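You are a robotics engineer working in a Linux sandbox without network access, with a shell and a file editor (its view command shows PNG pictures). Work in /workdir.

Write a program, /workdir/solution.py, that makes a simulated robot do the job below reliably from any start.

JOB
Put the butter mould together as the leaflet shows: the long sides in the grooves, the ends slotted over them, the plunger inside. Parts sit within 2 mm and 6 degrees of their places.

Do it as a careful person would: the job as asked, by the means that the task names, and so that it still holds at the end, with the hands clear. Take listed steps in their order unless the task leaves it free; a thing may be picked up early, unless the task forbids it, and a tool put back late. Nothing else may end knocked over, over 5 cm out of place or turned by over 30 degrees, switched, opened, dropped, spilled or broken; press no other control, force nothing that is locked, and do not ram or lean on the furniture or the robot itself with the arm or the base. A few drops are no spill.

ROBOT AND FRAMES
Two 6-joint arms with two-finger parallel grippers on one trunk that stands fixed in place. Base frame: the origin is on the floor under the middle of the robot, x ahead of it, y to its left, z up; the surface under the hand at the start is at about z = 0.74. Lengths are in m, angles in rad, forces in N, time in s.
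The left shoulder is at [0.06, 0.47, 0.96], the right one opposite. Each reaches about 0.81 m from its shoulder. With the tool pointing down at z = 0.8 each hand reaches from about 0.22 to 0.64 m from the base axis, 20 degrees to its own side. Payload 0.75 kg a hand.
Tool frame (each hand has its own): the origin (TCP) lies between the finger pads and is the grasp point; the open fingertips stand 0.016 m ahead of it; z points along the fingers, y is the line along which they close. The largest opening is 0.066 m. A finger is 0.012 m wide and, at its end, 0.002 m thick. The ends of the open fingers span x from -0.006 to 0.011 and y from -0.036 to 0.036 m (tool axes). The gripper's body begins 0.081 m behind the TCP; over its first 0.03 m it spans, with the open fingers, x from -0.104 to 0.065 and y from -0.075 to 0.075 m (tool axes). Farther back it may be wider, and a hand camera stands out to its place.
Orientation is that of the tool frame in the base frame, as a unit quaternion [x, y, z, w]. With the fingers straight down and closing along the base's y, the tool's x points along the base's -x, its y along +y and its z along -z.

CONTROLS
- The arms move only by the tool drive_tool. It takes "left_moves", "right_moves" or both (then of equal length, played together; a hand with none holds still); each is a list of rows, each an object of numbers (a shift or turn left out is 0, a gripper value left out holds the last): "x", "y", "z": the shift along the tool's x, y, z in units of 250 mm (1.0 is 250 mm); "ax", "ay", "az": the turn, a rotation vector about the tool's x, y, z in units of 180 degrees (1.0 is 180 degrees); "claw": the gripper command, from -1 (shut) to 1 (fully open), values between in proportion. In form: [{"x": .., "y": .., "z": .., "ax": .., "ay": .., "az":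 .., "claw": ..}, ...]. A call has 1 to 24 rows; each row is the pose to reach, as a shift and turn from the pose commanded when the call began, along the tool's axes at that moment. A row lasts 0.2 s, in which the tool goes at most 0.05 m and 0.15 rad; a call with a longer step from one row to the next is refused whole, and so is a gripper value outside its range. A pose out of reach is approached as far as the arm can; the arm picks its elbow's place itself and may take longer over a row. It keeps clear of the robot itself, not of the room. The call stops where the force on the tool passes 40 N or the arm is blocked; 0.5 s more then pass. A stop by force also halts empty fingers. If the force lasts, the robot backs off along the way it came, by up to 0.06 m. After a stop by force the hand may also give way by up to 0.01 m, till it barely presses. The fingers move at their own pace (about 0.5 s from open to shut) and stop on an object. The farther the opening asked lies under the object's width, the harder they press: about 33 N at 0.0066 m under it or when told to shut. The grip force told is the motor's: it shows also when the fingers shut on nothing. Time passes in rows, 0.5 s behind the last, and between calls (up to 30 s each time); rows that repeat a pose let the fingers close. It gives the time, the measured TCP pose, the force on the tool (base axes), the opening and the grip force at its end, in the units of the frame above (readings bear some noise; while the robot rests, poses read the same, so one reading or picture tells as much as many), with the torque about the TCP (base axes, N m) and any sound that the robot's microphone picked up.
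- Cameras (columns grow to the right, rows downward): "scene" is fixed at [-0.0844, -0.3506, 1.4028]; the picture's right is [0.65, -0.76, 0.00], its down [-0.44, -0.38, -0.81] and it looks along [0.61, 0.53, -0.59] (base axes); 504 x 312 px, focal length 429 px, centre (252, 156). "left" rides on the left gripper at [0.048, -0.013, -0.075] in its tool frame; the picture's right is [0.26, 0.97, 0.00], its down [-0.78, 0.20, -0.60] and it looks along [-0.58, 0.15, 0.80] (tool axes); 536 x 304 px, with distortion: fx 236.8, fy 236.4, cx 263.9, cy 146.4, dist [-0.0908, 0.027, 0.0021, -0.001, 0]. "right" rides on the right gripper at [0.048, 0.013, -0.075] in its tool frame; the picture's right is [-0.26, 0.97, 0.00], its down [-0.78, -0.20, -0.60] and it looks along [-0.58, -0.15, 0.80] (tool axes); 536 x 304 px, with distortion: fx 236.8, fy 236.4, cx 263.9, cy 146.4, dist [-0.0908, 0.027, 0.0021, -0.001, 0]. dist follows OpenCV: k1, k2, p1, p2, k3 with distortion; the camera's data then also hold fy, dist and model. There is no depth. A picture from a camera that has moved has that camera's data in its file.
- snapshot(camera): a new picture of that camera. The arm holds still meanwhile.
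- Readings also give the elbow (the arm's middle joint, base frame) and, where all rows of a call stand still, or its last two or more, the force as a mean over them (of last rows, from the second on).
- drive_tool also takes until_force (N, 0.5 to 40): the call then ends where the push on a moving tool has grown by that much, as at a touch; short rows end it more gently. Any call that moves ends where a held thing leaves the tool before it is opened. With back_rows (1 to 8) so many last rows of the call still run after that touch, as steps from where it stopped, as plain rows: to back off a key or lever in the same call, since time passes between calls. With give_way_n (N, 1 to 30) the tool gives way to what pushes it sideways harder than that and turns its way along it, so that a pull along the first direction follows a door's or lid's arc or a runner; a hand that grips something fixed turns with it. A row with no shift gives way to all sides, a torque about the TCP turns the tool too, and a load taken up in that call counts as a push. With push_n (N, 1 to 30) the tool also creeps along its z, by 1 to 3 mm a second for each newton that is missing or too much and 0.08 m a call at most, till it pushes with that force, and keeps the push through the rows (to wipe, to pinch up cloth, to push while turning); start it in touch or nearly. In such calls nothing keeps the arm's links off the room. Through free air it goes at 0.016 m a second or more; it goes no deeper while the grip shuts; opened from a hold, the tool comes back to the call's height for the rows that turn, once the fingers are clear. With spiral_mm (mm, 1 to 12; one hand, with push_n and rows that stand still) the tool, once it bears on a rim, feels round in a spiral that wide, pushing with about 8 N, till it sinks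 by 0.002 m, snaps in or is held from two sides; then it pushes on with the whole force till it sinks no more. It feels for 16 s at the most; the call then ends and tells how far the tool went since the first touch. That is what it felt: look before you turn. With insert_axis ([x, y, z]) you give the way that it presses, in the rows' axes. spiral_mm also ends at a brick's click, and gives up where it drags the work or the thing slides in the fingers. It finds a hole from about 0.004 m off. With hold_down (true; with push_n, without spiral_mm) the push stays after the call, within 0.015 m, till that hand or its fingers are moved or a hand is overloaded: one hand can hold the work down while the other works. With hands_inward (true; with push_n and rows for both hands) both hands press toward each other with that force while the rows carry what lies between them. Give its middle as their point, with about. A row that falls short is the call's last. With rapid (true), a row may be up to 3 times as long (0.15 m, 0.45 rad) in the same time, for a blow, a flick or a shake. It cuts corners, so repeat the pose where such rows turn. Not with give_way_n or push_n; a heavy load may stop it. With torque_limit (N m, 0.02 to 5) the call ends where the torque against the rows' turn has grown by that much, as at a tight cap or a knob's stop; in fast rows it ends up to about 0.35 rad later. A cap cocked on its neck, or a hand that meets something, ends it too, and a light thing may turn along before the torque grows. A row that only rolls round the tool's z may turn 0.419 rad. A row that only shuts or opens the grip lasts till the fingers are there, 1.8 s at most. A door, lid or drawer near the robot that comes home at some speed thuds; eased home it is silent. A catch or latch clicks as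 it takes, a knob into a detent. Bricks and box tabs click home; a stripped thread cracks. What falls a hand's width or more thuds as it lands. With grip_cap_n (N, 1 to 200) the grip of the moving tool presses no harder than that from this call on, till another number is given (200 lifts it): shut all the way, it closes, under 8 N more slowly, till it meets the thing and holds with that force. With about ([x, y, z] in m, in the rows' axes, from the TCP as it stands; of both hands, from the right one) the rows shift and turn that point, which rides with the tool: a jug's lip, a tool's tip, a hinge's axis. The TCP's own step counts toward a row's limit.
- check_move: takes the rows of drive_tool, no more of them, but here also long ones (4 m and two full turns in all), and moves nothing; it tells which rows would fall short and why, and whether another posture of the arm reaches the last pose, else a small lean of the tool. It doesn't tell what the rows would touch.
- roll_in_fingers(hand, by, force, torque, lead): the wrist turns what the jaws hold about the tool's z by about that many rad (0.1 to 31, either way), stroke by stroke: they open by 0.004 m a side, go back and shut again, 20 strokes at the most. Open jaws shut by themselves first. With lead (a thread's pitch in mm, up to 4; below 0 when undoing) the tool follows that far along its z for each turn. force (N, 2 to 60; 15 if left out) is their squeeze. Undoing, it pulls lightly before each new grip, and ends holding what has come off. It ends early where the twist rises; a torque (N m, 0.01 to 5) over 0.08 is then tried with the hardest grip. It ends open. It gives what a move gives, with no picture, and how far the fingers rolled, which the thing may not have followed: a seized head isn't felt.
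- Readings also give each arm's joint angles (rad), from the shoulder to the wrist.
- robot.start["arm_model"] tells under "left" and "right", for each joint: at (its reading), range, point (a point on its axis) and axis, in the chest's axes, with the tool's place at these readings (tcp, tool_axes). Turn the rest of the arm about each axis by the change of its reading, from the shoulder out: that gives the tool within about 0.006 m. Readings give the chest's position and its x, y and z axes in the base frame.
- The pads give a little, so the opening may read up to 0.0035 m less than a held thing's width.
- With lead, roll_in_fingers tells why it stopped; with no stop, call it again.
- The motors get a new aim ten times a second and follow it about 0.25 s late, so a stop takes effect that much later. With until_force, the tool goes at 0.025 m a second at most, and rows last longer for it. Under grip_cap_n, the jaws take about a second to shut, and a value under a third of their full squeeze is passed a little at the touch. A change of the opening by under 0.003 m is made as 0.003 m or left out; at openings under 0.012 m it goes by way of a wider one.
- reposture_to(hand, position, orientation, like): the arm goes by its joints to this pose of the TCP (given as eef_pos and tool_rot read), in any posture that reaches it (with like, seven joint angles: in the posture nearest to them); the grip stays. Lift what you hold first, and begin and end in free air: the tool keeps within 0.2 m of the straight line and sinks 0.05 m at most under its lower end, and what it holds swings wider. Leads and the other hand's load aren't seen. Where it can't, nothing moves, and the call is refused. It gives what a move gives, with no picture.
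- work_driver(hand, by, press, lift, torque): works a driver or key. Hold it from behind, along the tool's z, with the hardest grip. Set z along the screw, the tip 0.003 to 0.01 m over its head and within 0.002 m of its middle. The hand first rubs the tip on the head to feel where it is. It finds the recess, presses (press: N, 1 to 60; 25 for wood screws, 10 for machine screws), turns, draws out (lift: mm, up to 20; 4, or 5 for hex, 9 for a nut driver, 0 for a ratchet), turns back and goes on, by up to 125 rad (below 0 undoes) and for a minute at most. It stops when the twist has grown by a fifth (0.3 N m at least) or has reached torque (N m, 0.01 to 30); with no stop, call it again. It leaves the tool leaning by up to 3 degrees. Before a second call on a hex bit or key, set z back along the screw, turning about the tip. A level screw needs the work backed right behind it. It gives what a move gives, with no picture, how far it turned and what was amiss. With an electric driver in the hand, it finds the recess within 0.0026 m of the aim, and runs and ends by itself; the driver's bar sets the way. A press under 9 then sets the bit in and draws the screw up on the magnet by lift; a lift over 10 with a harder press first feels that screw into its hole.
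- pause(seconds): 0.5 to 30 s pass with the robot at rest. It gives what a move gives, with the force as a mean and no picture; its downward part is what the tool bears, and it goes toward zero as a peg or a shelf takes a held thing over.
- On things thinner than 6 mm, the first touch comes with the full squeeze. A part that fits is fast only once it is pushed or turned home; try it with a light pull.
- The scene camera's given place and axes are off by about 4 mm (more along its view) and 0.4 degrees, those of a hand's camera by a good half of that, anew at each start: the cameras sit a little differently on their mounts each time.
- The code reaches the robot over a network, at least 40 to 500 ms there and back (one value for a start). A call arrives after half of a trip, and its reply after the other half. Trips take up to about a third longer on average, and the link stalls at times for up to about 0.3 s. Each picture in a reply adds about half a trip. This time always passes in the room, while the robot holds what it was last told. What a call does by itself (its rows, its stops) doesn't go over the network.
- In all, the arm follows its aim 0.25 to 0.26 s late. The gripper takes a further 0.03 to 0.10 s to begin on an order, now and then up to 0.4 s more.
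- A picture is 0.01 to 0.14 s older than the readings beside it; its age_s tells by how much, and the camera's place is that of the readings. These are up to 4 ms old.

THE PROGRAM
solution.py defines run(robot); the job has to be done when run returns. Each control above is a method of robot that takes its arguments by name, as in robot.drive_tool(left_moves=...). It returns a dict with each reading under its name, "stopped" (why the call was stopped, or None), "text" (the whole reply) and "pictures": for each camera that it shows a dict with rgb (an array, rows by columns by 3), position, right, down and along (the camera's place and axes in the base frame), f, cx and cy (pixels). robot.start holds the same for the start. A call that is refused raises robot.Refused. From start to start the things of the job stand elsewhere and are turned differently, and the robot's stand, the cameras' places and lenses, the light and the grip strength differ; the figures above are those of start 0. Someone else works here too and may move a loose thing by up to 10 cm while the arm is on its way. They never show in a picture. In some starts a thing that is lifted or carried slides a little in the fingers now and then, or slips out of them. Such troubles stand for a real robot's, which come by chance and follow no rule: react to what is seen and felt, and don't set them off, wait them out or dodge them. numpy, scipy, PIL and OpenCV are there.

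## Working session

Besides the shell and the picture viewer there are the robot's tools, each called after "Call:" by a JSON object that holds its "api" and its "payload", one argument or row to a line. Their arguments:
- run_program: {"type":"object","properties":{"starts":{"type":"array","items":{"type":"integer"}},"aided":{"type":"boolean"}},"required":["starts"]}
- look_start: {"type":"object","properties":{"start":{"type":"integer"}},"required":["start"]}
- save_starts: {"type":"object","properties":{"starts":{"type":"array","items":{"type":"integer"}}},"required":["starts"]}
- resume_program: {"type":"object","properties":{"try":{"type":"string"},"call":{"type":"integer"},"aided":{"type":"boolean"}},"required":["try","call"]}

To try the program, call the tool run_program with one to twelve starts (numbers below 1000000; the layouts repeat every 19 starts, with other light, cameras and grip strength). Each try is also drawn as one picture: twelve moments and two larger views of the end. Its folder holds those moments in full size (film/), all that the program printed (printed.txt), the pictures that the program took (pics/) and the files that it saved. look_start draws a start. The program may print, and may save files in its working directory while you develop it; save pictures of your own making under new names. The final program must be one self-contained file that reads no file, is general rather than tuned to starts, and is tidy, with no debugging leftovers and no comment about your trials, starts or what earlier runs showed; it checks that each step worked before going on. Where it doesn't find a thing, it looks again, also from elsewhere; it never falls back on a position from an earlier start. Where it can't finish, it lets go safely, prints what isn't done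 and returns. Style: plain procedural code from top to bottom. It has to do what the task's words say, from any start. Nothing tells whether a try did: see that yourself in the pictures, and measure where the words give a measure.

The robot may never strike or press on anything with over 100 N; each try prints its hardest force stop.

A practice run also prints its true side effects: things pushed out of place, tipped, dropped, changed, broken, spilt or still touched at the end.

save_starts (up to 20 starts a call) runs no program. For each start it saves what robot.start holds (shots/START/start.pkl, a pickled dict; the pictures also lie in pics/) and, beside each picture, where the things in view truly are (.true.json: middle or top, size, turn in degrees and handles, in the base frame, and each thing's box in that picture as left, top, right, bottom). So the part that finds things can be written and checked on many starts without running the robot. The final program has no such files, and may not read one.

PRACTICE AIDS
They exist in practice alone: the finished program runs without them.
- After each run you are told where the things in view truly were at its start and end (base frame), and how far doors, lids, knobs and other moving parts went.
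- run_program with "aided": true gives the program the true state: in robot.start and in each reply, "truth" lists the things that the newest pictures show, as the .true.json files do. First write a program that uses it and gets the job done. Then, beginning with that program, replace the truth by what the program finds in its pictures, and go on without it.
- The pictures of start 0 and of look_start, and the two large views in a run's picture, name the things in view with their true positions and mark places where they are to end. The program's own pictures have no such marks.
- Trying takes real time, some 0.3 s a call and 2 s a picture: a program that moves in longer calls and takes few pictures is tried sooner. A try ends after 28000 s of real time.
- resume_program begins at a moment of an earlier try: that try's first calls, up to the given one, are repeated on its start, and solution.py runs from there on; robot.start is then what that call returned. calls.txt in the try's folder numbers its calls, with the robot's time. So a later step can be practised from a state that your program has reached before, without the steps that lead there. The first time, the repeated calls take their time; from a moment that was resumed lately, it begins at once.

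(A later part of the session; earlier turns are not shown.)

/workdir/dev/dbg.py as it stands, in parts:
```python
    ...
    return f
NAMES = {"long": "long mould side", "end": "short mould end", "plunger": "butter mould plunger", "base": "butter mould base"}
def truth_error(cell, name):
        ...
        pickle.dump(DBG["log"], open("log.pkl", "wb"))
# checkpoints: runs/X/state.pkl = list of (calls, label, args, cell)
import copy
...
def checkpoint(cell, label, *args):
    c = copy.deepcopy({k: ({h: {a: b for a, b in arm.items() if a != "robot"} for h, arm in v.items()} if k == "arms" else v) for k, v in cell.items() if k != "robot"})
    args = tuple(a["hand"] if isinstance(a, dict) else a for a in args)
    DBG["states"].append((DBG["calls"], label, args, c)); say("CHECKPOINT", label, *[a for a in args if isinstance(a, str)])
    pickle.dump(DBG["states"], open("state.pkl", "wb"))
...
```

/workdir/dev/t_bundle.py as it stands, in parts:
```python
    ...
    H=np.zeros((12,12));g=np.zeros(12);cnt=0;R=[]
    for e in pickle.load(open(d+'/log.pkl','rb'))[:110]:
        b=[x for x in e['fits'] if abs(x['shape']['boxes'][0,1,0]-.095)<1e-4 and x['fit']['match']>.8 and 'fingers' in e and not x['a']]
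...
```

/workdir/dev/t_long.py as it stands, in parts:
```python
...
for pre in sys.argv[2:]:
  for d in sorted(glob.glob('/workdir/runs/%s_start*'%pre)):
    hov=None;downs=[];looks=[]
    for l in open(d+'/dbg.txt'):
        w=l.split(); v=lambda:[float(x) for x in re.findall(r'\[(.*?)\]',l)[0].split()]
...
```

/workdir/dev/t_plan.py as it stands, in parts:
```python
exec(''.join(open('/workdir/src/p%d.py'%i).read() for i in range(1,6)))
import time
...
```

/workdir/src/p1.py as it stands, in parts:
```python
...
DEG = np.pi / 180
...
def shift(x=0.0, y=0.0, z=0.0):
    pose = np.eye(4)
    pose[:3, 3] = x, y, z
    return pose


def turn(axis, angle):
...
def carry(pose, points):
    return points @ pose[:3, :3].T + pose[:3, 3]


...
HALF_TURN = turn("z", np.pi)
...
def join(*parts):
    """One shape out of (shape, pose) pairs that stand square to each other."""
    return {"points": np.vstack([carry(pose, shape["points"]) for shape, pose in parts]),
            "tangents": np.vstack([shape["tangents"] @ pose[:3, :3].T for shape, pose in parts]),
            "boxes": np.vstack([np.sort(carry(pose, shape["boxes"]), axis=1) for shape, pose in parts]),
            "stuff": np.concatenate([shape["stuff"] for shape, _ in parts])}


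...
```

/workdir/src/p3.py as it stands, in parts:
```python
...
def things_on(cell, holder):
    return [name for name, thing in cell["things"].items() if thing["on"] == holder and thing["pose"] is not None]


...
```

View /workdir/dev/z1.png

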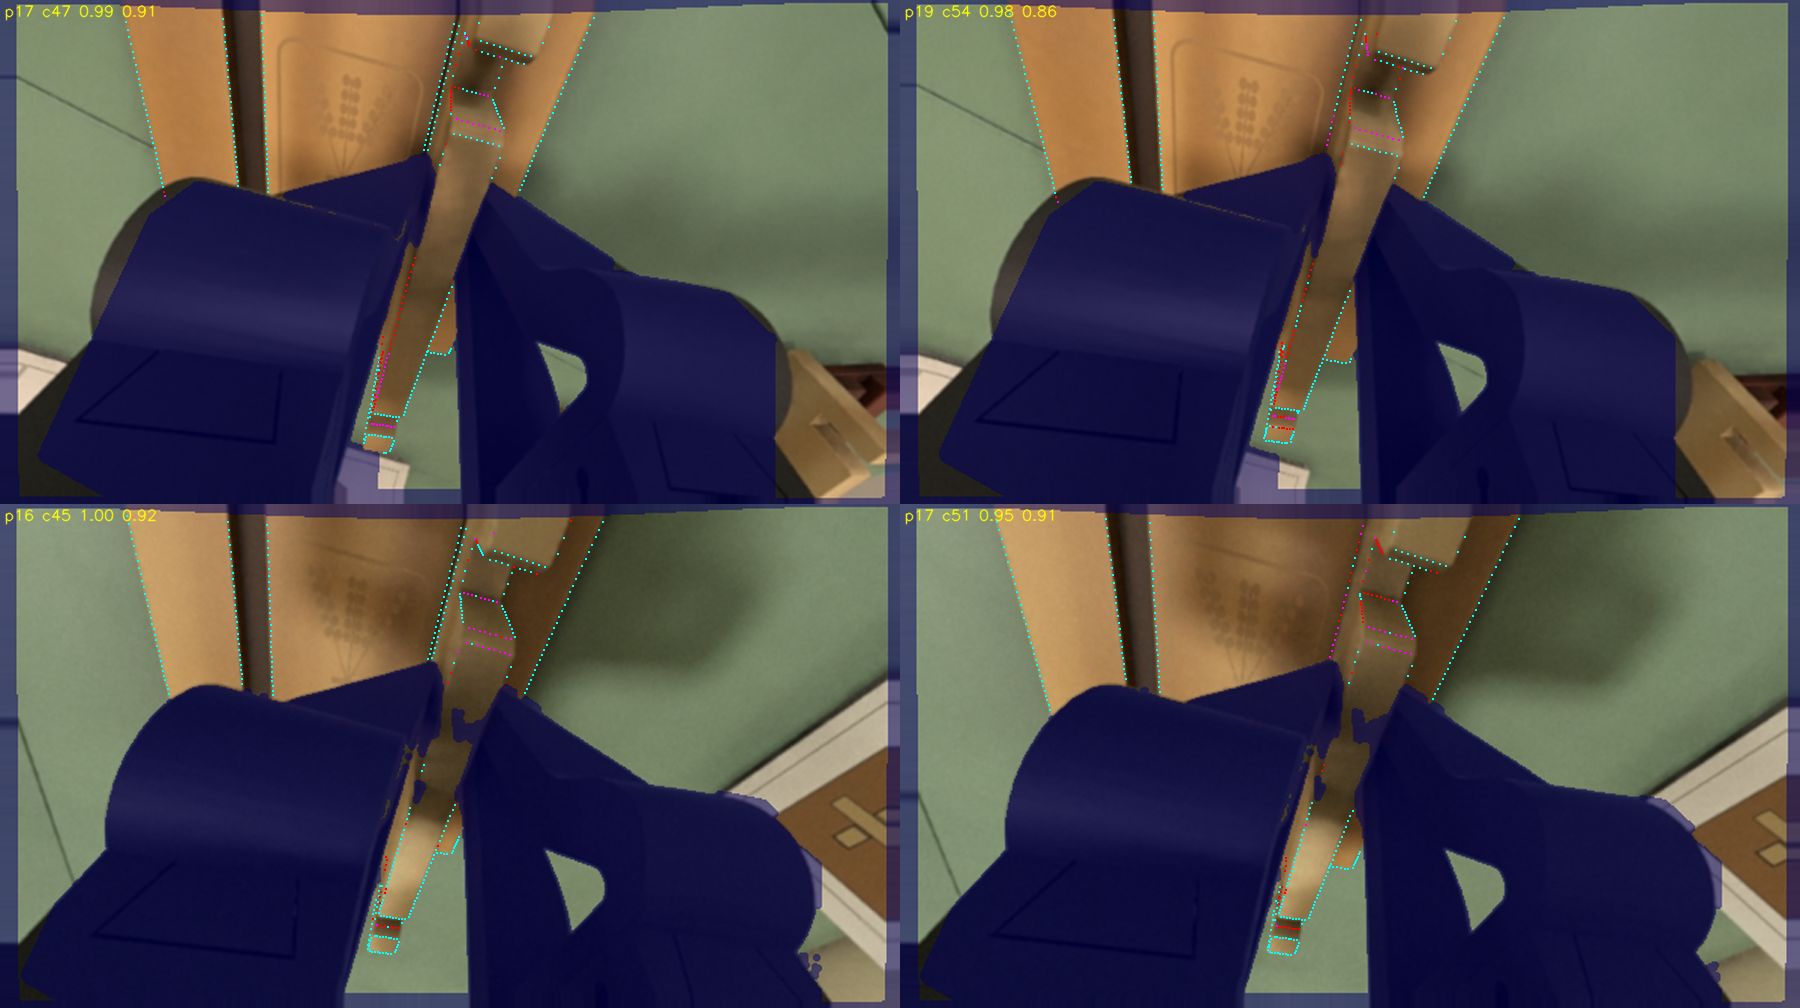

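```bash
cd /workdir
cat > dev/t_insp0.py <<'E'
"collect inspection pictures -> /tmp/insp.pkl"
import sys,pickle,re,glob
exec(''.join(open('/workdir/src/p%d.py'%i).read() for i in (1,2,3)))
N={"long":"long mould side","end":"short mould end","plunger":"butter mould plunger"};H={"long":.03,"end":.0263,"plunger":.043}
data=[]
for d in sorted(sum((glob.glob('/workdir/runs/%s_start*'%p) for p in sys.argv[1:]),[])):
    try: L={e['n']:e for e in pickle.load(open(d+'/log.pkl','rb'))};S=pickle.load(open(d+'/state.pkl','rb'))
    except Exception as x: print(d,x);continue
    lines=open(d+'/dbg.txt').read().split('\n')
    for i,l in enumerate(lines):
        if 'CHECKPOINT inspect' not in l: continue
        c,p=int(l.split()[0][1:]),int(l.split()[1][1:]);cell=[s for s in S if s[0]==c and s[1]=='inspect'][0][3]
        pics=[]
        for m in lines[i+1:]:
            if 'CHECKPOINT' in m or 'INSPECT' in m: break
            if ' VIEW ' in m and int(m.split()[1][1:]) not in pics: pics.append(int(m.split()[1][1:]))
        old={' '.join(m.split()[3:]).split(' [')[0]:m for m in lines[i+1:i+40] if 'INSPECT' in m and pics and int(m.split()[1][1:])==pics[-1]}
        if len(pics)<2: continue
        views=[]
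        for n in pics[:2]:
            e=L[n];views.append(dict(picture=e['picture'],fingers=e['fingers'],comp=e['fits'][0]['fit'],only=e['fits'][1]['fit'],guess=e['fits'][0]['guess'],spread=e['fits'][0]['spread']))
        T=L[pics[1]]['truth'];tb=[t for t in T if t['name']=='butter mould base']
        if not tb: continue
        B=shift(*tb[0]['centre'])@turn('z',tb[0]['yaw']*DEG)@shift(z=-.011)
        if cell['things']['base']['pose'][:3,0]@B[:3,0]<0: B=B@HALF_TURN
        parts={}
        for name in things_on(cell,'base'):
            th=cell['things'][name];k=th['kind'];cc=carry(th['pose'],np.array([0,0,H[k]]))
            tp=[t for t in T if t['name']==N[k]]
            if not tp: continue
            t=min(tp,key=lambda t:norm(carry(inv(B),np.array(t['centre']))-cc))
            parts[name]=dict(kind=k,pose=th['pose'],true=carry(inv(B),np.array(t['centre'])),tilt=t['tilt'],old=old.get(name))
        data.append(dict(id=d.split('/')[-1].replace('_start','/')+' p%d'%pics[0],views=views,parts=parts))
pickle.dump(data,open('/tmp/insp.pkl','wb'));print(len(data))
for D in data:
    print(D['id'],' '.join('%s %s t%d'%(n[0]+n[-1],np.round((p['true']-[0,0,H[p['kind']]])*1e3,1),p['tilt']) for n,p in D['parts'].items()))
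E
python dev/t_insp0.py 026 027 028 | cut -c1-220
```

```text
/workdir/runs/026_start2 Ran out of input
101
028/10 p26 l2 [-1.5 33.6 18. ] t3
028/10 p73 l2 [-1.5 32.8 18. ] t3
028/10 p85 l1 [  0.9 -33.6  15. ] t0 l2 [-1.5 32.8 18. ] t3
028/10 p128 l1 [  0.1 -33.   15. ] t0 l2 [-2. 32. 18.] t3
028/10 p159 l1 [  0.1 -33.   15. ] t0 l2 [-1.5 32.8 18. ] t3 e1 [53.8  0.2 22.7] t2
028/10 p165 l1 [  0.1 -33.   15. ] t0 l2 [-1.5 32.8 18. ] t3 e1 [53.8  0.2 22.7] t2
028/11 p21 l1 [-0.2 33.6 15. ] t0
028/11 p32 l1 [-0.2 33.6 15. ] t0 l2 [ -0.1 -32.2  15. ] t0
028/11 p60 l1 [-0.2 33.6 15. ] t0 l2 [ -0.1 -32.2  15. ] t0 e2 [54.7  0.7 22.7] t0
028/11 p82 l1 [-0.2 33.6 15. ] t0 l2 [ -0.1 -32.2  15. ] t0 e1 [-55.6  -0.2  21.7] t0 e2 [54.7  0.7 21.7] t0
028/11 p101 pr [-0.9  0.5 22. ] t0 l1 [-0.2 33.6 15. ] t0 l2 [ -0.6 -33.1  15. ] t0 e1 [-56.4   0.3  22.7] t1 e2 [54.7  0.7 21.7] t0
028/12 p18 l2 [-0.8 33.5 15. ] t0
028/12 p31 l1 [ -0.2 -33.4  15. ] t0 l2 [-0.8 33.5 15. ] t0
028/12 p49 l1 [ -1.2 -33.2  15. ] t0 l2 [-0.8 33.5 15. ] t0 e2 [54.7  0.4 21.7] t0
028/12 p66 l1 [ -0.2 -33.4  15. ] t0 l2 [-0.9 32.5 15. ] t0 e1 [-55.7  -0.3  21.7] t0 e2 [54.6 -0.5 21.7] t0
028/12 p79 pr [-1.1 -0.8 22. ] t0 l1 [ -0.2 -33.4  15. ] t0 l2 [-0.9 32.5 15. ] t0 e1 [-55.7  -0.3  21.7] t0 e2 [54.6 -0.5 21.7] t0
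028/13 p41 l2 [-0.9 32.9 15. ] t0
028/13 p59 l1 [ -0.4 -33.5  15. ] t0 l2 [ 0.1 32.6 15. ] t0
028/13 p84 l1 [  0.6 -33.8  15. ] t0 l2 [ 0.1 32.6 15. ] t0 e2 [55.4 -1.2 21.7] t0
028/13 p107 l1 [  0.9 -32.9  15. ] t0 l2 [ 0.1 32.6 15. ] t0 e1 [-54.4   0.9  21.7] t0 e2 [54.7  0.1 21.7] t0
028/17 p24 l1 [-0.8 32.7 18. ] t3
028/3 p13 l1 [-0.3 32.6 15. ] t0
028/3 p30 l1 [-0.1 33.2 15. ] t0 l2 [  0.8 -32.5  15. ] t0
028/3 p47 l1 [ 0.5 33.2 15. ] t0 l2 [  0.3 -32.6  15. ] t0 e2 [55.9  0.2 21.7] t0
028/3 p80 l1 [-0.1 33.2 15. ] t0 l2 [  0.1 -33.2  15. ] t0 e1 [-54.5   0.2  21.7] t0 e2 [54.5  1.2 21.7] t0
028/3 p89 l1 [-0.1 33.2 15. ] t0 l2 [  0.1 -33.2  15. ] t0 e1 [-54.5   0.2  21.7] t0 e2 [54.5  1.2 21.7] t0
028/3 p114 pr [ 0.7 -0.7 22. ] t0 l1 [-0.1 33.2 15. ] t0 l2 [  0.1 -33.2  15. ] t0 e1 [-54.5   0.2  21.7] t0 e2 [55.2  0.5 21.7] t0
028/3 p119 pr [-0.7 -0.7 22. ] t0 l1 [-1.5 33.3 15. ] t0 l2 [ -0.6 -32.5  15. ] t0 e1 [-55.9   0.3  21.7] t0 e2 [53.8  0.5 22.7] t0
028/3 p127 pr [-0.7 -0.7 22. ] t0 l1 [-1.5 33.3 15. ] t0 l2 [ -0.6 -32.5  15. ] t0 e1 [-55.9   0.3  21.7] t0 e2 [53.8  0.5 21.7] t0
028/3 p131 pr [-0.7 -0.7 22. ] t0 l1 [-1.5 33.3 15. ] t0 l2 [ -0.6 -32.5  15. ] t0 e1 [-55.9   0.3  21.7] t0 e2 [53.8  0.5 21.7] t0
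028/3 p137 pr [ 0.  0. 22.] t0 l1 [-0.1 33.2 15. ] t0 l2 [  0.1 -33.2  15. ] t0 e1 [-55.2  -0.5  21.7] t0 e2 [55.2  0.5 21.7] t0
028/3 p144 l1 [-0.1 33.2 15. ] t0 l2 [  0.1 -33.2  15. ] t0 e1 [-55.2  -0.5  21.7] t0 e2 [55.2  0.5 22.7] t2
028/3 p154 l1 [-0.1 33.2 15. ] t0 l2 [  0.1 -33.2  15. ] t0 e1 [-55.2  -0.5  21.7] t0 e2 [55.2  0.5 22.7] t2
028/3 p158 l1 [-0.1 33.2 15. ] t0 l2 [  0.1 -33.2  15. ] t0 e1 [-55.2  -0.5  21.7] t0 e2 [55.2  0.5 22.7] t2
028/3 p164 l1 [-0.1 33.2 15. ] t0 l2 [  0.1 -33.2  15. ] t0 e1 [-55.2  -0.5  21.7] t0 e2 [55.2  0.5 22.7] t2
028/3 p169 l1 [-0.1 33.2 15. ] t0 l2 [  0.1 -33.2  15. ] t0 e1 [-55.2  -0.5  21.7] t0 e2 [55.2  0.5 22.7] t2
028/3 p173 l1 [-0.1 33.2 15. ] t0 l2 [  0.1 -33.2  15. ] t0 e1 [-55.2  -0.5  21.7] t0 e2 [55.2  0.5 22.7] t2
028/3 p177 l1 [-0.1 33.2 15. ] t0 l2 [  0.1 -33.2  15. ] t0 e1 [-55.2  -0.5  21.7] t0 e2 [55.2  0.5 22.7] t2
028/4 p31 l2 [-0.4 32.  15. ] t0
028/4 p43 l1 [ -1. -33.  15.] t0 l2 [-1. 33. 15.] t0
028/4 p95 l1 [  0.4 -33.   15. ] t0 l2 [ 0.6 33.  15. ] t0 e2 [56.   0.  22.7] t1
028/4 p128 l1 [  1. -33.  15.] t0 l2 [ 1. 33. 15.] t0 e1 [-54.    0.   21.7] t0 e2 [56.   0.  21.7] t0
028/4 p150 pr [ 3.  0. 22.] t0 l1 [  1. -32.  15.] t0 l2 [ 1. 34. 15.] t0 e1 [-54.    1.   21.7] t0 e2 [57.   1.  22.7] t1
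028/4 p159 pr [ 1.  0. 22.] t0 l1 [  0. -33.  15.] t0 l2 [ 0. 33. 15.] t0 e1 [-55.    0.   22.7] t1 e2 [56.   1.  21.7] t0
028/6 p21 l2 [-1.3 33.3 18. ] t3
028/6 p33 l1 [ -0.9 -33.6  15. ] t0 l2 [-0.7 32.4 18. ] t3
028/6 p51 l1 [ -0.9 -33.6  15. ] t0 l2 [-2.1 32.7 18. ] t3 e2 [53.  -0.7 22.7] t2
028/6 p64 l1 [ -0.1 -33.   15. ] t0 l2 [-2.1 32.7 19. ] t3 e1 [-55.5  -1.   26.7] t3 e2 [53.8 -0.2 22.7] t2
028/6 p81 pr [-0.8 -0.6 22. ] t0 l1 [ -0.9 -33.6  15. ] t1 l2 [-1.6 31.9 19. ] t3 e1 [-55.5  -1.   25.7] t3 e2 [54.4 -1.  22.7] t2
028/6 p91 pr [-0.8 -0.6 22. ] t0 l1 [  0.5 -33.8  15. ] t2 l2 [-0.2 31.6 19. ] t3 e1 [-54.9  -1.8  25.7] t4 e2 [55.2 -0.4 22.7] t2
028/6 p95 pr [-0.8 -0.6 22. ] t0 l1 [  0.5 -33.8  15. ] t1 l2 [-0.7 32.4 19. ] t3 e1 [-55.5  -1.   25.7] t4 e2 [55.2 -0.4 22.7] t1
028/6 p100 pr [-0.8 -0.6 22. ] t0 l1 [ -0.1 -33.   15. ] t0 l2 [-0.7 32.4 19. ] t3 e1 [-55.5  -1.   26.7] t3 e2 [53.8 -0.2 22.7] t2
028/6 p104 pr [-0.8 -0.6 22. ] t0 l1 [ -0.1 -33.   15. ] t1 l2 [-0.7 32.4 19. ] t3 e1 [-55.5  -1.   25.7] t4 e2 [55.2 -0.4 22.7] t2
028/7 p17 l1 [-1.5 32.7 15. ] t0
028/7 p28 l1 [-1.3 31.8 15. ] t0 l2 [ -0.2 -34.2  15. ] t0
028/7 p48 l1 [-0.3 32.  15. ] t0 l2 [ -0.4 -33.2  15. ] t0 e2 [55.1 -0.8 22.7] t1
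028/7 p70 l1 [-1.3 31.8 15. ] t0 l2 [ -1.4 -33.5  15. ] t0 e1 [-55.5  -1.4  21.7] t0 e2 [54.1 -1.  22.7] t2
028/7 p75 l1 [-1.3 31.8 15. ] t0 l2 [ -1.4 -33.5  15. ] t0 e1 [-55.5  -1.4  21.7] t0 e2 [54.1 -1.  22.7] t2
028/7 p88 pr [-2.2  0.4 22. ] t0 l1 [-1.5 32.7 15. ] t0 l2 [ -1.4 -33.5  15. ] t0 e1 [-56.7  -0.7  21.7] t0 e2 [54.1 -1.  22.7] t2
028/7 p93 pr [-2.2  0.4 22. ] t0 l1 [-1.5 32.7 15. ] t0 l2 [ -1.4 -33.5  15. ] t0 e1 [-56.7  -0.7  21.7] t0 e2 [54.1 -1.  22.7] t2
028/7 p100 pr [-2.2  0.4 22. ] t0 l1 [-1.5 32.7 15. ] t0 l2 [ -1.4 -33.5  15. ] t0 e1 [-56.7  -0.7  21.7] t0 e2 [54.1 -1.  22.7] t2
028/7 p107 pr [-0.3  1.  22. ] t0 l1 [-0.6 33.  15. ] t0 l2 [ -0.4 -33.2  15. ] t0 e1 [-54.8  -0.2  21.7] t0 e2 [55.1 -0.8 22.7] t0
028/7 p114 pr [-1.2  0.7 22. ] t0 l1 [-0.6 33.  15. ] t0 l2 [ -0.4 -33.2  15. ] t0 e1 [-54.8  -0.2  21.7] t0 e2 [55.1 -0.8 22.7] t0
028/8 p27 l2 [-2.4 32.7 18. ] t3
028/8 p35 l2 [-2.4 32.7 18. ] t3
028/8 p46 l1 [  0.2 -32.6  15. ] t0 l2 [-1.1 33.1 18. ] t3
028/8 p75 l1 [ -0.7 -32.2  15. ] t0 l2 [-2.  33.6 18. ] t3 e2 [54.1  0.5 22.7] t1
028/8 p94 l1 [  0.2 -32.6  15. ] t0 l2 [ 0.3 33.5 15. ] t0 e1 [-55.   -0.   21.7] t0 e2 [55.5  0.9 22.7] t1
028/8 p112 pr [ 1.8  1.3 22. ] t0 l1 [  0.7 -31.8  15. ] t0 l2 [ 0.3 33.5 15. ] t0 e1 [-54.6   0.9  21.7] t0 e2 [55.9  1.8 21.7] t0
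028/8 p118 pr [ 1.8  1.3 22. ] t0 l1 [  0.7 -31.8  15. ] t0 l2 [ 0.3 33.5 15. ] t0 e1 [-54.6   0.9  21.7] t0 e2 [55.9  1.8 22.7] t1
028/8 p126 pr [ 0.9  1.8 22. ] t0 l1 [  0.2 -32.6  15. ] t0 l2 [ 0.3 33.5 15. ] t0 e1 [-54.6   0.9  21.7] t0 e2 [55.5  0.9 21.7] t0
028/8 p130 pr [ 0.9  1.8 22. ] t0 l1 [  0.2 -32.6  15. ] t0 l2 [ 0.3 33.5 15. ] t0 e1 [-54.6   0.9  21.7] t0 e2 [55.5  0.9 21.7] t0
028/8 p135 pr [ 0.9  1.8 22. ] t0 l1 [  0.2 -32.6  15. ] t0 l2 [ 0.3 33.5 15. ] t0 e1 [-54.6   0.9  21.7] t0 e2 [55.5  0.9 21.7] t0
028/8 p139 pr [ 0.9  1.8 22. ] t0 l1 [  0.2 -32.6  15. ] t0 l2 [ 0.3 33.5 15. ] t0 e1 [-54.6   0.9  21.7] t0 e2 [55.5  0.9 21.7] t0
028/8 p144 pr [-0.4  1.3 22. ] t0 l1 [ -0.7 -32.2  15. ] t0 l2 [-0.6 34.  15. ] t0 e1 [-55.9   0.4  21.7] t0 e2 [54.6  1.4 22.7] t0
028/8 p152 pr [-0.4  1.3 22. ] t0 l1 [ -0.7 -32.2  15. ] t0 l2 [-0.6 34.  15. ] t0 e1 [-55.9   0.4  21.7] t0 e2 [54.6  1.4 22.7] t1
028/8 p156 pr [-0.4  1.3 22. ] t0 l1 [ -0.7 -32.2  15. ] t0 l2 [-0.6 34.  15. ] t0 e1 [-55.9   0.4  21.7] t0 e2 [54.6  1.4 22.7] t1
028/8 p160 pr [-0.4  1.3 22. ] t0 l1 [ -0.7 -32.2  15. ] t0 l2 [-0.6 34.  15. ] t0 e1 [-55.9   0.4  21.7] t0 e2 [54.6  1.4 22.7] t1
028/8 p168 pr [-0.4  1.3 22. ] t0 l1 [ -0.7 -32.2  15. ] t0 l2 [-0.6 34.  15. ] t0 e1 [-55.9   0.4  21.7] t0 e2 [54.6  1.4 22.7] t1
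028/8 p179 pr [-0.4  1.3 22. ] t0 l1 [ -0.7 -32.2  15. ] t0 l2 [-1.1 33.1 15. ] t0 e1 [-55.9   0.4  21.7] t0 e2 [54.6  1.4 22.7] t1
028/8 p184 pr [-0.4  1.3 22. ] t0 l1 [ -0.7 -32.2  15. ] t0 l2 [-1.1 33.1 15. ] t0 e1 [-56.4  -0.5  21.7] t0 e2 [54.6  1.4 22.7] t1
028/8 p189 pr [-0.9  0.5 22. ] t0 l1 [ -1.1 -33.1  15. ] t0 l2 [-1.1 33.1 15. ] t0 e1 [-55.5  -0.9  21.7] t0 e2 [54.6  1.4 22.7] t0
028/8 p195 pr [-0.9  0.5 22. ] t0 l1 [ -1.1 -33.1  15. ] t0 l2 [-1.1 33.1 15. ] t0 e1 [-55.5  -0.9  21.7] t0 e2 [54.6  1.4 22.7] t0
028/8 p200 pr [-0.9  0.5 22. ] t0 l1 [ -0.3 -33.5  15. ] t0 l2 [-1.1 33.1 15. ] t0 e1 [-55.5  -0.9  21.7] t0 e2 [54.1  0.5 22.7] t0
028/8 p209 pr [-0.9  0.5 22. ] t0 l1 [ -0.3 -33.5  15. ] t0 l2 [-1.1 33.1 15. ] t0 e1 [-55.5  -0.9  21.7] t0 e2 [54.1  0.5 22.7] t0
028/8 p213 pr [-0.9  0.5 22. ] t0 l1 [ -0.3 -33.5  15. ] t0 l2 [-1.1 33.1 15. ] t0 e1 [-55.9   0.4  21.7] t0 e2 [54.1  0.5 22.7] t0
028/8 p218 pr [-0.9  0.5 22. ] t0 l1 [  0.2 -32.6  15. ] t0 l2 [-1.1 33.1 15. ] t0 e1 [-55.9   0.4  21.7] t0 e2 [55.   0.  21.7] t0
028/8 p223 pr [-0.9  0.5 22. ] t0 l1 [ -0.3 -33.5  15. ] t0 l2 [-1.1 33.1 15. ] t0 e1 [-55.9   0.4  21.7] t0 e2 [54.1  0.5 22.7] t0
028/8 p231 pr [-0.9  0.5 22. ] t0 l1 [ -0.7 -32.2  15. ] t0 l2 [-1.1 33.1 15. ] t0 e1 [-56.4  -0.5  21.7] t0 e2 [54.1  0.5 22.7] t0
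028/8 p235 pr [-0.9  0.5 22. ] t0 l1 [  0.2 -32.6  15. ] t0 l2 [-0.2 32.6 15. ] t0 e1 [-55.5  -0.9  21.7] t0 e2 [55.   0.  21.7] t0
028/8 p243 pr [-0.9  0.5 22. ] t0 l1 [ -0.3 -33.5  15. ] t0 l2 [-1.1 33.1 15. ] t0 e1 [-56.4  -0.5  21.7] t0 e2 [54.1  0.5 22.7] t0
028/8 p249 pr [-0.9  0.5 22. ] t0 l1 [ -0.3 -33.5  15. ] t0 l2 [-1.1 33.1 15. ] t0 e1 [-56.4  -0.5  21.7] t0 e2 [54.1  0.5 22.7] t0
028/8 p257 pr [-0.9  0.5 22. ] t0 l1 [  0.2 -32.6  15. ] t0 l2 [-1.1 33.1 15. ] t0 e1 [-55.5  -0.9  21.7] t0 e2 [55.   0.  21.7] t0
028/8 p266 pr [-0.9  0.5 22. ] t0 l1 [  0.2 -32.6  15. ] t0 l2 [-1.1 33.1 15. ] t0 e1 [-55.5  -0.9  21.7] t0 e2 [55.   0.  21.7] t0
028/8 p271 pr [-0.9  0.5 22. ] t0 l1 [ -0.3 -33.5  15. ] t0 l2 [-1.1 33.1 15. ] t0 e1 [-55.5  -0.9  21.7] t0 e2 [55.   0.  21.7] t0
028/8 p279 pr [-0.9  0.5 22. ] t0 l1 [ -0.3 -33.5  15. ] t0 l2 [-1.1 33.1 15. ] t0 e1 [-55.5  -0.9  21.7] t0 e2 [55.   0.  21.7] t0
028/8 p284 pr [-0.9  0.5 22. ] t0 l1 [  0.6 -34.   15. ] t0 l2 [-0.2 32.6 15. ] t0 e1 [-55.5  -0.9  22.7] t0 e2 [55.5  0.9 22.7] t0
028/8 p290 pr [-0.9  0.5 22. ] t0 l1 [ -0.3 -33.5  15. ] t0 l2 [-0.7 31.8 15. ] t0 e1 [-55.5  -0.9  22.7] t1 e2 [54.6 -0.9 21.7] t0
028/8 p298 pr [-0.9  0.5 22. ] t0 l1 [ -0.3 -33.5  15. ] t0 l2 [-0.7 31.8 15. ] t0 e1 [-55.9  -1.8  21.7] t0 e2 [54.6 -0.9 21.7] t0
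028/8 p308 pr [-0.9  0.5 22. ] t0 l1 [ -0.3 -33.5  15. ] t0 l2 [-0.7 31.8 15. ] t0 e1 [-55.5  -0.9  21.7] t0 e2 [54.6 -0.9 21.7] t0
028/8 p317 pr [-0.9  0.5 22. ] t0 l1 [ -0.3 -33.5  15. ] t0 l2 [-1.5 32.2 15. ] t0 e1 [-56.4  -0.5  21.7] t0 e2 [54.6 -0.9 21.7] t0
```

```bash
cd /workdir && grep -n "INSPECT\|NOTE\|TROUBLE" runs/028_start8/dbg.txt | sed -n 8,75p | cut -c1-130; echo; grep -n "INSPECT\|NOTE\|TROUBLE" runs/028_start7/dbg.txt | sed -n 11,75p | cut -c1-130
```

```text
249:c235 p76 INSPECT long 2 [-0.93 -0.04  0.67  0.04  0.33  0.12] [-0.9 33.1 15.0 | 0.00 0.00 0.00]
250:c235 p76 INSPECT end 2 [ 0.06  0.71 -0.09  0.19  0.05  0.44] [54.3 0.1 22.0 | 0.00 0.00 90.00]
321:c300 p95 INSPECT long 1 [-0.83  0.37  0.08  0.01 -0.08 -0.  ] [-0.8 -32.7 15.0 | 0.00 0.00 0.00]
322:c300 p95 INSPECT long 2 [-0.29  0.46 -0.14  0.02 -0.12 -0.03] [-0.3 33.6 15.0 | 0.00 0.00 0.00]
323:c300 p95 INSPECT end 1 [ 0.03  0.8  -0.03 -0.04  0.05 -0.4 ] [-55.8 0.0 22.0 | 0.00 0.00 90.00]
324:c300 p95 INSPECT end 2 [ 0.05  0.3  -0.11 -0.03  0.04 -0.03] [54.7 0.1 22.0 | 0.00 0.00 90.00]
404:c356 p113 INSPECT plunger [ 1.39  1.05  0.06 -0.03 -0.01 -0.02] [1.4 1.0 22.0 | 0.00 0.00 0.00]
405:c356 p113 INSPECT long 1 [-0.58  0.42  0.04  0.01 -0.09 -0.12] [-0.6 -32.7 15.0 | 0.00 0.00 0.00]
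406:c356 p113 INSPECT long 2 [-0.36  0.55  0.02  0.05 -0.13  0.02] [-0.4 33.6 15.0 | 0.00 0.00 0.00]
407:c356 p113 INSPECT end 1 [ 0.69  0.74 -0.08 -0.03  0.06  0.  ] [-55.7 0.7 22.0 | 0.00 0.00 90.00]
408:c356 p113 INSPECT end 2 [ 0.6  -0.28 -0.13 -0.02  0.02  0.08] [55.3 0.6 22.0 | 0.00 0.00 90.00]
409:c356 p113 NOTE true up end 1 [0.69 0.74 0.  ]
437:c372 p119 INSPECT plunger [ 2.53  1.26  0.1  -0.04 -0.   -0.12] [2.5 1.3 22.0 | 0.00 0.00 0.00]
438:c372 p119 INSPECT long 1 [-0.2   0.45  0.06  0.02 -0.05 -0.04] [-0.2 -32.6 15.0 | 0.00 0.00 0.00]
439:c372 p119 INSPECT long 2 [-0.16  0.53 -0.04  0.03 -0.1   0.02] [-0.2 33.6 15.0 | 0.00 0.00 0.00]
440:c372 p119 INSPECT end 1 [ 0.43  0.06  0.07 -0.02  0.05  0.01] [-55.1 0.4 22.0 | 0.00 0.00 90.00]
441:c372 p119 INSPECT end 2 [ 0.69 -0.44  0.   -0.04  0.03  0.27] [55.4 0.7 22.0 | 0.00 0.00 90.00]
442:c372 p119 NOTE true up end 2 [ 0.69 -0.44  0.  ]
472:c392 p127 INSPECT plunger [ 2.87  1.1   0.09 -0.03  0.   -0.09] [2.9 1.1 22.0 | 0.00 0.00 0.00]
473:c392 p127 INSPECT long 1 [-0.35  0.44  0.03  0.02 -0.05 -0.08] [-0.3 -32.7 15.0 | 0.00 0.00 0.00]
474:c392 p127 INSPECT long 2 [-0.38  0.45 -0.01  0.03 -0.11  0.03] [-0.4 33.6 15.0 | 0.00 0.00 0.00]
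475:c392 p127 INSPECT end 1 [ 0.44  0.02  0.06 -0.06  0.02  0.  ] [-55.0 0.4 22.0 | 0.00 0.00 90.00]
476:c392 p127 INSPECT end 2 [ 0.15 -0.3   0.   -0.02  0.03  0.17] [55.3 0.2 22.0 | 0.00 0.00 90.00]
477:c392 p127 NOTE true up end 2 [ 0.15 -0.3   0.  ]
503:c404 p131 INSPECT plunger [ 2.99  1.31  0.12 -0.04  0.   -0.22] [3.0 1.3 22.0 | 0.00 0.00 0.00]
504:c404 p131 INSPECT long 1 [-0.35  0.47  0.02  0.01 -0.04 -0.05] [-0.4 -32.6 15.0 | 0.00 0.00 0.00]
505:c404 p131 INSPECT long 2 [-0.36  0.46 -0.01  0.04 -0.11  0.04] [-0.4 33.6 15.0 | 0.00 0.00 0.00]
506:c404 p131 INSPECT end 1 [ 0.48  0.01  0.1  -0.05  0.04  0.02] [-55.0 0.5 22.0 | 0.00 0.00 90.00]
507:c404 p131 INSPECT end 2 [ 0.22 -0.28 -0.01 -0.02  0.01  0.22] [55.3 0.2 22.0 | 0.00 0.00 90.00]
508:c404 p131 NOTE true up end 2 [ 0.22 -0.28  0.  ]
535:c418 p136 INSPECT plunger [ 3.12  1.27  0.12 -0.04 -0.   -0.21] [3.1 1.3 22.0 | 0.00 0.00 0.00]
536:c418 p136 INSPECT long 1 [-0.3   0.47  0.01  0.02 -0.05 -0.04] [-0.3 -32.6 15.0 | 0.00 0.00 0.00]
537:c418 p136 INSPECT long 2 [-0.39  0.44  0.02  0.03 -0.11  0.05] [-0.4 33.5 15.0 | 0.00 0.00 0.00]
538:c418 p136 INSPECT end 1 [ 0.43 -0.    0.05 -0.03  0.02  0.04] [-55.0 0.4 22.0 | 0.00 0.00 90.00]
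539:c418 p136 INSPECT end 2 [ 0.49 -0.31 -0.04 -0.03  0.03  0.23] [55.3 0.5 22.0 | 0.00 0.00 90.00]
540:c418 p136 NOTE true up end 2 [ 0.49 -0.31  0.  ]
566:c430 p140 INSPECT plunger [ 3.21  1.28  0.12 -0.04  0.   -0.11] [3.2 1.3 22.0 | 0.00 0.00 0.00]
567:c430 p140 INSPECT long 1 [-0.35  0.44  0.    0.02 -0.04 -0.02] [-0.4 -32.7 15.0 | 0.00 0.00 0.00]
568:c430 p140 INSPECT long 2 [-0.37  0.42  0.01  0.04 -0.09  0.01] [-0.4 33.5 15.0 | 0.00 0.00 0.00]
569:c430 p140 INSPECT end 1 [ 0.47 -0.02  0.07 -0.03  0.01  0.01] [-55.0 0.5 22.0 | 0.00 0.00 90.00]
570:c430 p140 INSPECT end 2 [ 0.45 -0.32 -0.03 -0.03  0.03  0.21] [55.3 0.5 22.0 | 0.00 0.00 90.00]
571:c430 p140 NOTE true up end 2 [ 0.45 -0.32  0.  ]
598:c444 p145 INSPECT plunger [ 3.21  1.27  0.1  -0.03  0.   -0.  ] [3.2 1.3 22.0 | 0.00 0.00 0.00]
599:c444 p145 INSPECT long 1 [-0.31  0.55  0.09  0.03  0.04 -0.09] [-0.3 -32.5 15.0 | 0.00 0.00 0.00]
600:c444 p145 INSPECT long 2 [-0.56  0.3  -0.08 -0.01  0.02  0.01] [-0.6 33.4 15.0 | 0.00 0.00 0.00]
601:c444 p145 INSPECT end 1 [ 0.59  0.36  0.43  0.01 -0.   -0.33] [-55.4 0.6 22.0 | 0.00 0.00 90.00]
602:c444 p145 INSPECT end 2 [ 0.49  0.03  0.2  -0.03  0.01  0.39] [55.0 0.5 22.0 | 0.00 0.00 90.00]
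603:c444 p145 NOTE true up end 1 [0.59 0.36 0.  ]
633:c464 p153 INSPECT plunger [ 3.17  1.37  0.1  -0.03  0.01 -0.18] [3.2 1.4 22.0 | 0.00 0.00 0.00]
634:c464 p153 INSPECT long 1 [-0.35  0.68  0.05  0.04  0.04 -0.11] [-0.3 -32.4 15.0 | 0.00 0.00 0.00]
635:c464 p153 INSPECT long 2 [-0.32  0.36 -0.14 -0.01  0.04 -0.07] [-0.3 33.5 15.0 | 0.00 0.00 0.00]
636:c464 p153 INSPECT end 1 [ 0.51  0.35  0.39  0.    0.01 -0.26] [-55.4 0.5 22.0 | 0.00 0.00 90.00]
637:c464 p153 INSPECT end 2 [ 0.5   0.26  0.21 -0.03 -0.01  0.29] [54.7 0.5 22.0 | 0.00 0.00 90.00]
638:c464 p153 NOTE true up end 1 [0.51 0.35 0.  ]
664:c476 p157 INSPECT plunger [ 2.95  1.28  0.09 -0.02  0.    0.05] [2.9 1.3 22.0 | 0.00 0.00 0.00]
665:c476 p157 INSPECT long 1 [-0.29  0.73  0.05  0.05  0.06 -0.02] [-0.3 -32.4 15.0 | 0.00 0.00 0.00]
666:c476 p157 INSPECT long 2 [-0.37  0.4  -0.12 -0.    0.02  0.02] [-0.4 33.5 15.0 | 0.00 0.00 0.00]
667:c476 p157 INSPECT end 1 [ 0.41  0.35  0.37  0.    0.   -0.06] [-55.4 0.4 22.0 | 0.00 0.00 90.00]
668:c476 p157 INSPECT end 2 [ 0.62  0.23  0.15 -0.03 -0.01  0.35] [54.8 0.6 22.0 | 0.00 0.00 90.00]
669:c476 p157 NOTE true up end 1 [0.41 0.35 0.  ]
695:c488 p161 INSPECT plunger [ 3.04  1.43  0.12 -0.04  0.   -0.28] [3.0 1.4 22.0 | 0.00 0.00 0.00]
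696:c488 p161 INSPECT long 1 [-0.2   0.74  0.01  0.05  0.05  0.01] [-0.2 -32.4 15.0 | 0.00 0.00 0.00]
697:c488 p161 INSPECT long 2 [-0.29  0.39 -0.14 -0.01  0.06 -0.03] [-0.3 33.5 15.0 | 0.00 0.00 0.00]
698:c488 p161 INSPECT end 1 [ 0.77  0.38  0.32  0.05  0.   -0.08] [-55.4 0.8 22.0 | 0.00 0.00 90.00]
699:c488 p161 INSPECT end 2 [ 0.57  0.13  0.14 -0.02 -0.02  0.4 ] [54.9 0.6 22.0 | 0.00 0.00 90.00]
700:c488 p161 NOTE true up end 1 [0.77 0.38 0.  ]
706:c502 p166 TROUBLE the parts don't sit well yet
732:c516 p169 INSPECT plunger [ 2.86  1.49  0.09 -0.02  0.01 -0.  ] [2.9 1.5 22.0 | 0.00 0.00 0.00]

244:c227 p73 TROUBLE the plunger has moved
266:c241 p76 INSPECT long 1 [-0.41 -0.92  0.49 -0.04  0.05  0.21] [-0.4 32.2 15.0 | 0.00 0.00 0.00]
267:c241 p76 INSPECT long 2 [-0.5  -0.38  0.52 -0.01  0.06  0.24] [-0.5 -33.5 15.0 | 0.00 0.00 0.00]
268:c241 p76 INSPECT end 1 [-1.12 -0.25  0.49 -0.03  0.02 -0.12] [-54.8 -1.1 22.0 | 0.00 0.00 90.00]
269:c241 p76 INSPECT end 2 [-0.61  0.24  0.15 -0.11  0.    0.05] [54.8 -0.6 22.0 | 0.00 0.00 90.00]
336:c285 p89 INSPECT plunger [-1.03  0.78 -0.03  0.01 -0.   -0.16] [-1.0 0.8 22.0 | 0.00 0.00 0.00]
337:c285 p89 INSPECT long 1 [-0.34 -0.73  0.29 -0.03  0.07 -0.03] [-0.3 32.4 15.0 | 0.00 0.00 0.00]
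338:c285 p89 INSPECT long 2 [-0.72 -0.48  0.28  0.    0.02  0.33] [-0.7 -33.6 15.0 | 0.00 0.00 0.00]
339:c285 p89 INSPECT end 1 [-0.79  0.29  0.38  0.03 -0.02  0.2 ] [-55.3 -0.8 22.0 | 0.00 0.00 90.00]
340:c285 p89 INSPECT end 2 [-0.62  0.53  0.09 -0.03  0.   -0.08] [54.5 -0.6 22.0 | 0.00 0.00 90.00]
341:c285 p89 NOTE true up end 1 [-0.79  0.29  0.  ]
368:c299 p94 INSPECT plunger [-1.25  1.02  0.01  0.   -0.    0.1 ] [-1.3 1.0 22.0 | 0.00 0.00 0.00]
369:c299 p94 INSPECT long 1 [-0.3  -0.75  0.29 -0.03  0.08 -0.03] [-0.3 32.3 15.0 | 0.00 0.00 0.00]
370:c299 p94 INSPECT long 2 [-0.91 -0.46  0.24 -0.    0.02  0.31] [-0.9 -33.6 15.0 | 0.00 0.00 0.00]
371:c299 p94 INSPECT end 1 [-0.77  0.24  0.38 -0.   -0.03  0.04] [-55.2 -0.8 22.0 | 0.00 0.00 90.00]
372:c299 p94 INSPECT end 2 [-0.64  0.52  0.04 -0.03  0.   -0.15] [54.5 -0.6 22.0 | 0.00 0.00 90.00]
373:c299 p94 NOTE true up end 1 [-0.77  0.24  0.  ]
402:c317 p101 INSPECT plunger [-1.33  1.06  0.01  0.   -0.    0.09] [-1.3 1.1 22.0 | 0.00 0.00 0.00]
403:c317 p101 INSPECT long 1 [-0.34 -0.74  0.27 -0.02  0.1  -0.  ] [-0.3 32.4 15.0 | 0.00 0.00 0.00]
404:c317 p101 INSPECT long 2 [-0.86 -0.46  0.16  0.    0.03  0.3 ] [-0.9 -33.6 15.0 | 0.00 0.00 0.00]
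405:c317 p101 INSPECT end 1 [-0.75  0.16  0.37  0.02 -0.04 -0.02] [-55.2 -0.7 22.0 | 0.00 0.00 90.00]
406:c317 p101 INSPECT end 2 [-0.56  0.57  0.03 -0.04 -0.   -0.13] [54.4 -0.6 22.0 | 0.00 0.00 90.00]
407:c317 p101 NOTE true up end 1 [-0.75  0.16  0.  ]
436:c335 p108 INSPECT plunger [-1.12  1.51  0.01  0.   -0.01 -0.1 ] [-1.1 1.5 22.0 | 0.00 0.00 0.00]
437:c335 p108 INSPECT long 1 [-0.47 -0.71  0.23 -0.03  0.06  0.  ] [-0.5 32.4 15.0 | 0.00 0.00 0.00]
438:c335 p108 INSPECT long 2 [-1.   -0.59  0.1  -0.    0.04  0.08] [-1.0 -33.7 15.0 | 0.00 0.00 0.00]
439:c335 p108 INSPECT end 1 [-0.73 -0.12  0.27  0.01 -0.04 -0.06] [-54.9 -0.7 22.0 | 0.00 0.00 90.00]
440:c335 p108 INSPECT end 2 [-0.56  0.4   0.05  0.   -0.01 -0.13] [54.6 -0.6 22.0 | 0.00 0.00 90.00]
441:c335 p108 NOTE true up end 1 [-0.73 -0.12  0.  ]
470:c353 p115 INSPECT plunger [-1.03  1.09  0.03  0.   -0.    0.11] [-1.0 1.1 22.0 | 0.00 0.00 0.00]
471:c353 p115 INSPECT long 1 [-0.51 -0.67  0.39 -0.02  0.08  0.1 ] [-0.5 32.4 15.0 | 0.00 0.00 0.00]
472:c353 p115 INSPECT long 2 [-0.93 -0.63  0.1   0.01  0.04  0.05] [-0.9 -33.7 15.0 | 0.00 0.00 0.00]
473:c353 p115 INSPECT end 1 [-0.79 -0.13  0.3  -0.01 -0.06 -0.04] [-54.9 -0.8 22.0 | 0.00 0.00 90.00]
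474:c353 p115 INSPECT end 2 [-0.57  0.21  0.03 -0.02 -0.03 -0.21] [54.8 -0.6 22.0 | 0.00 0.00 90.00]
```

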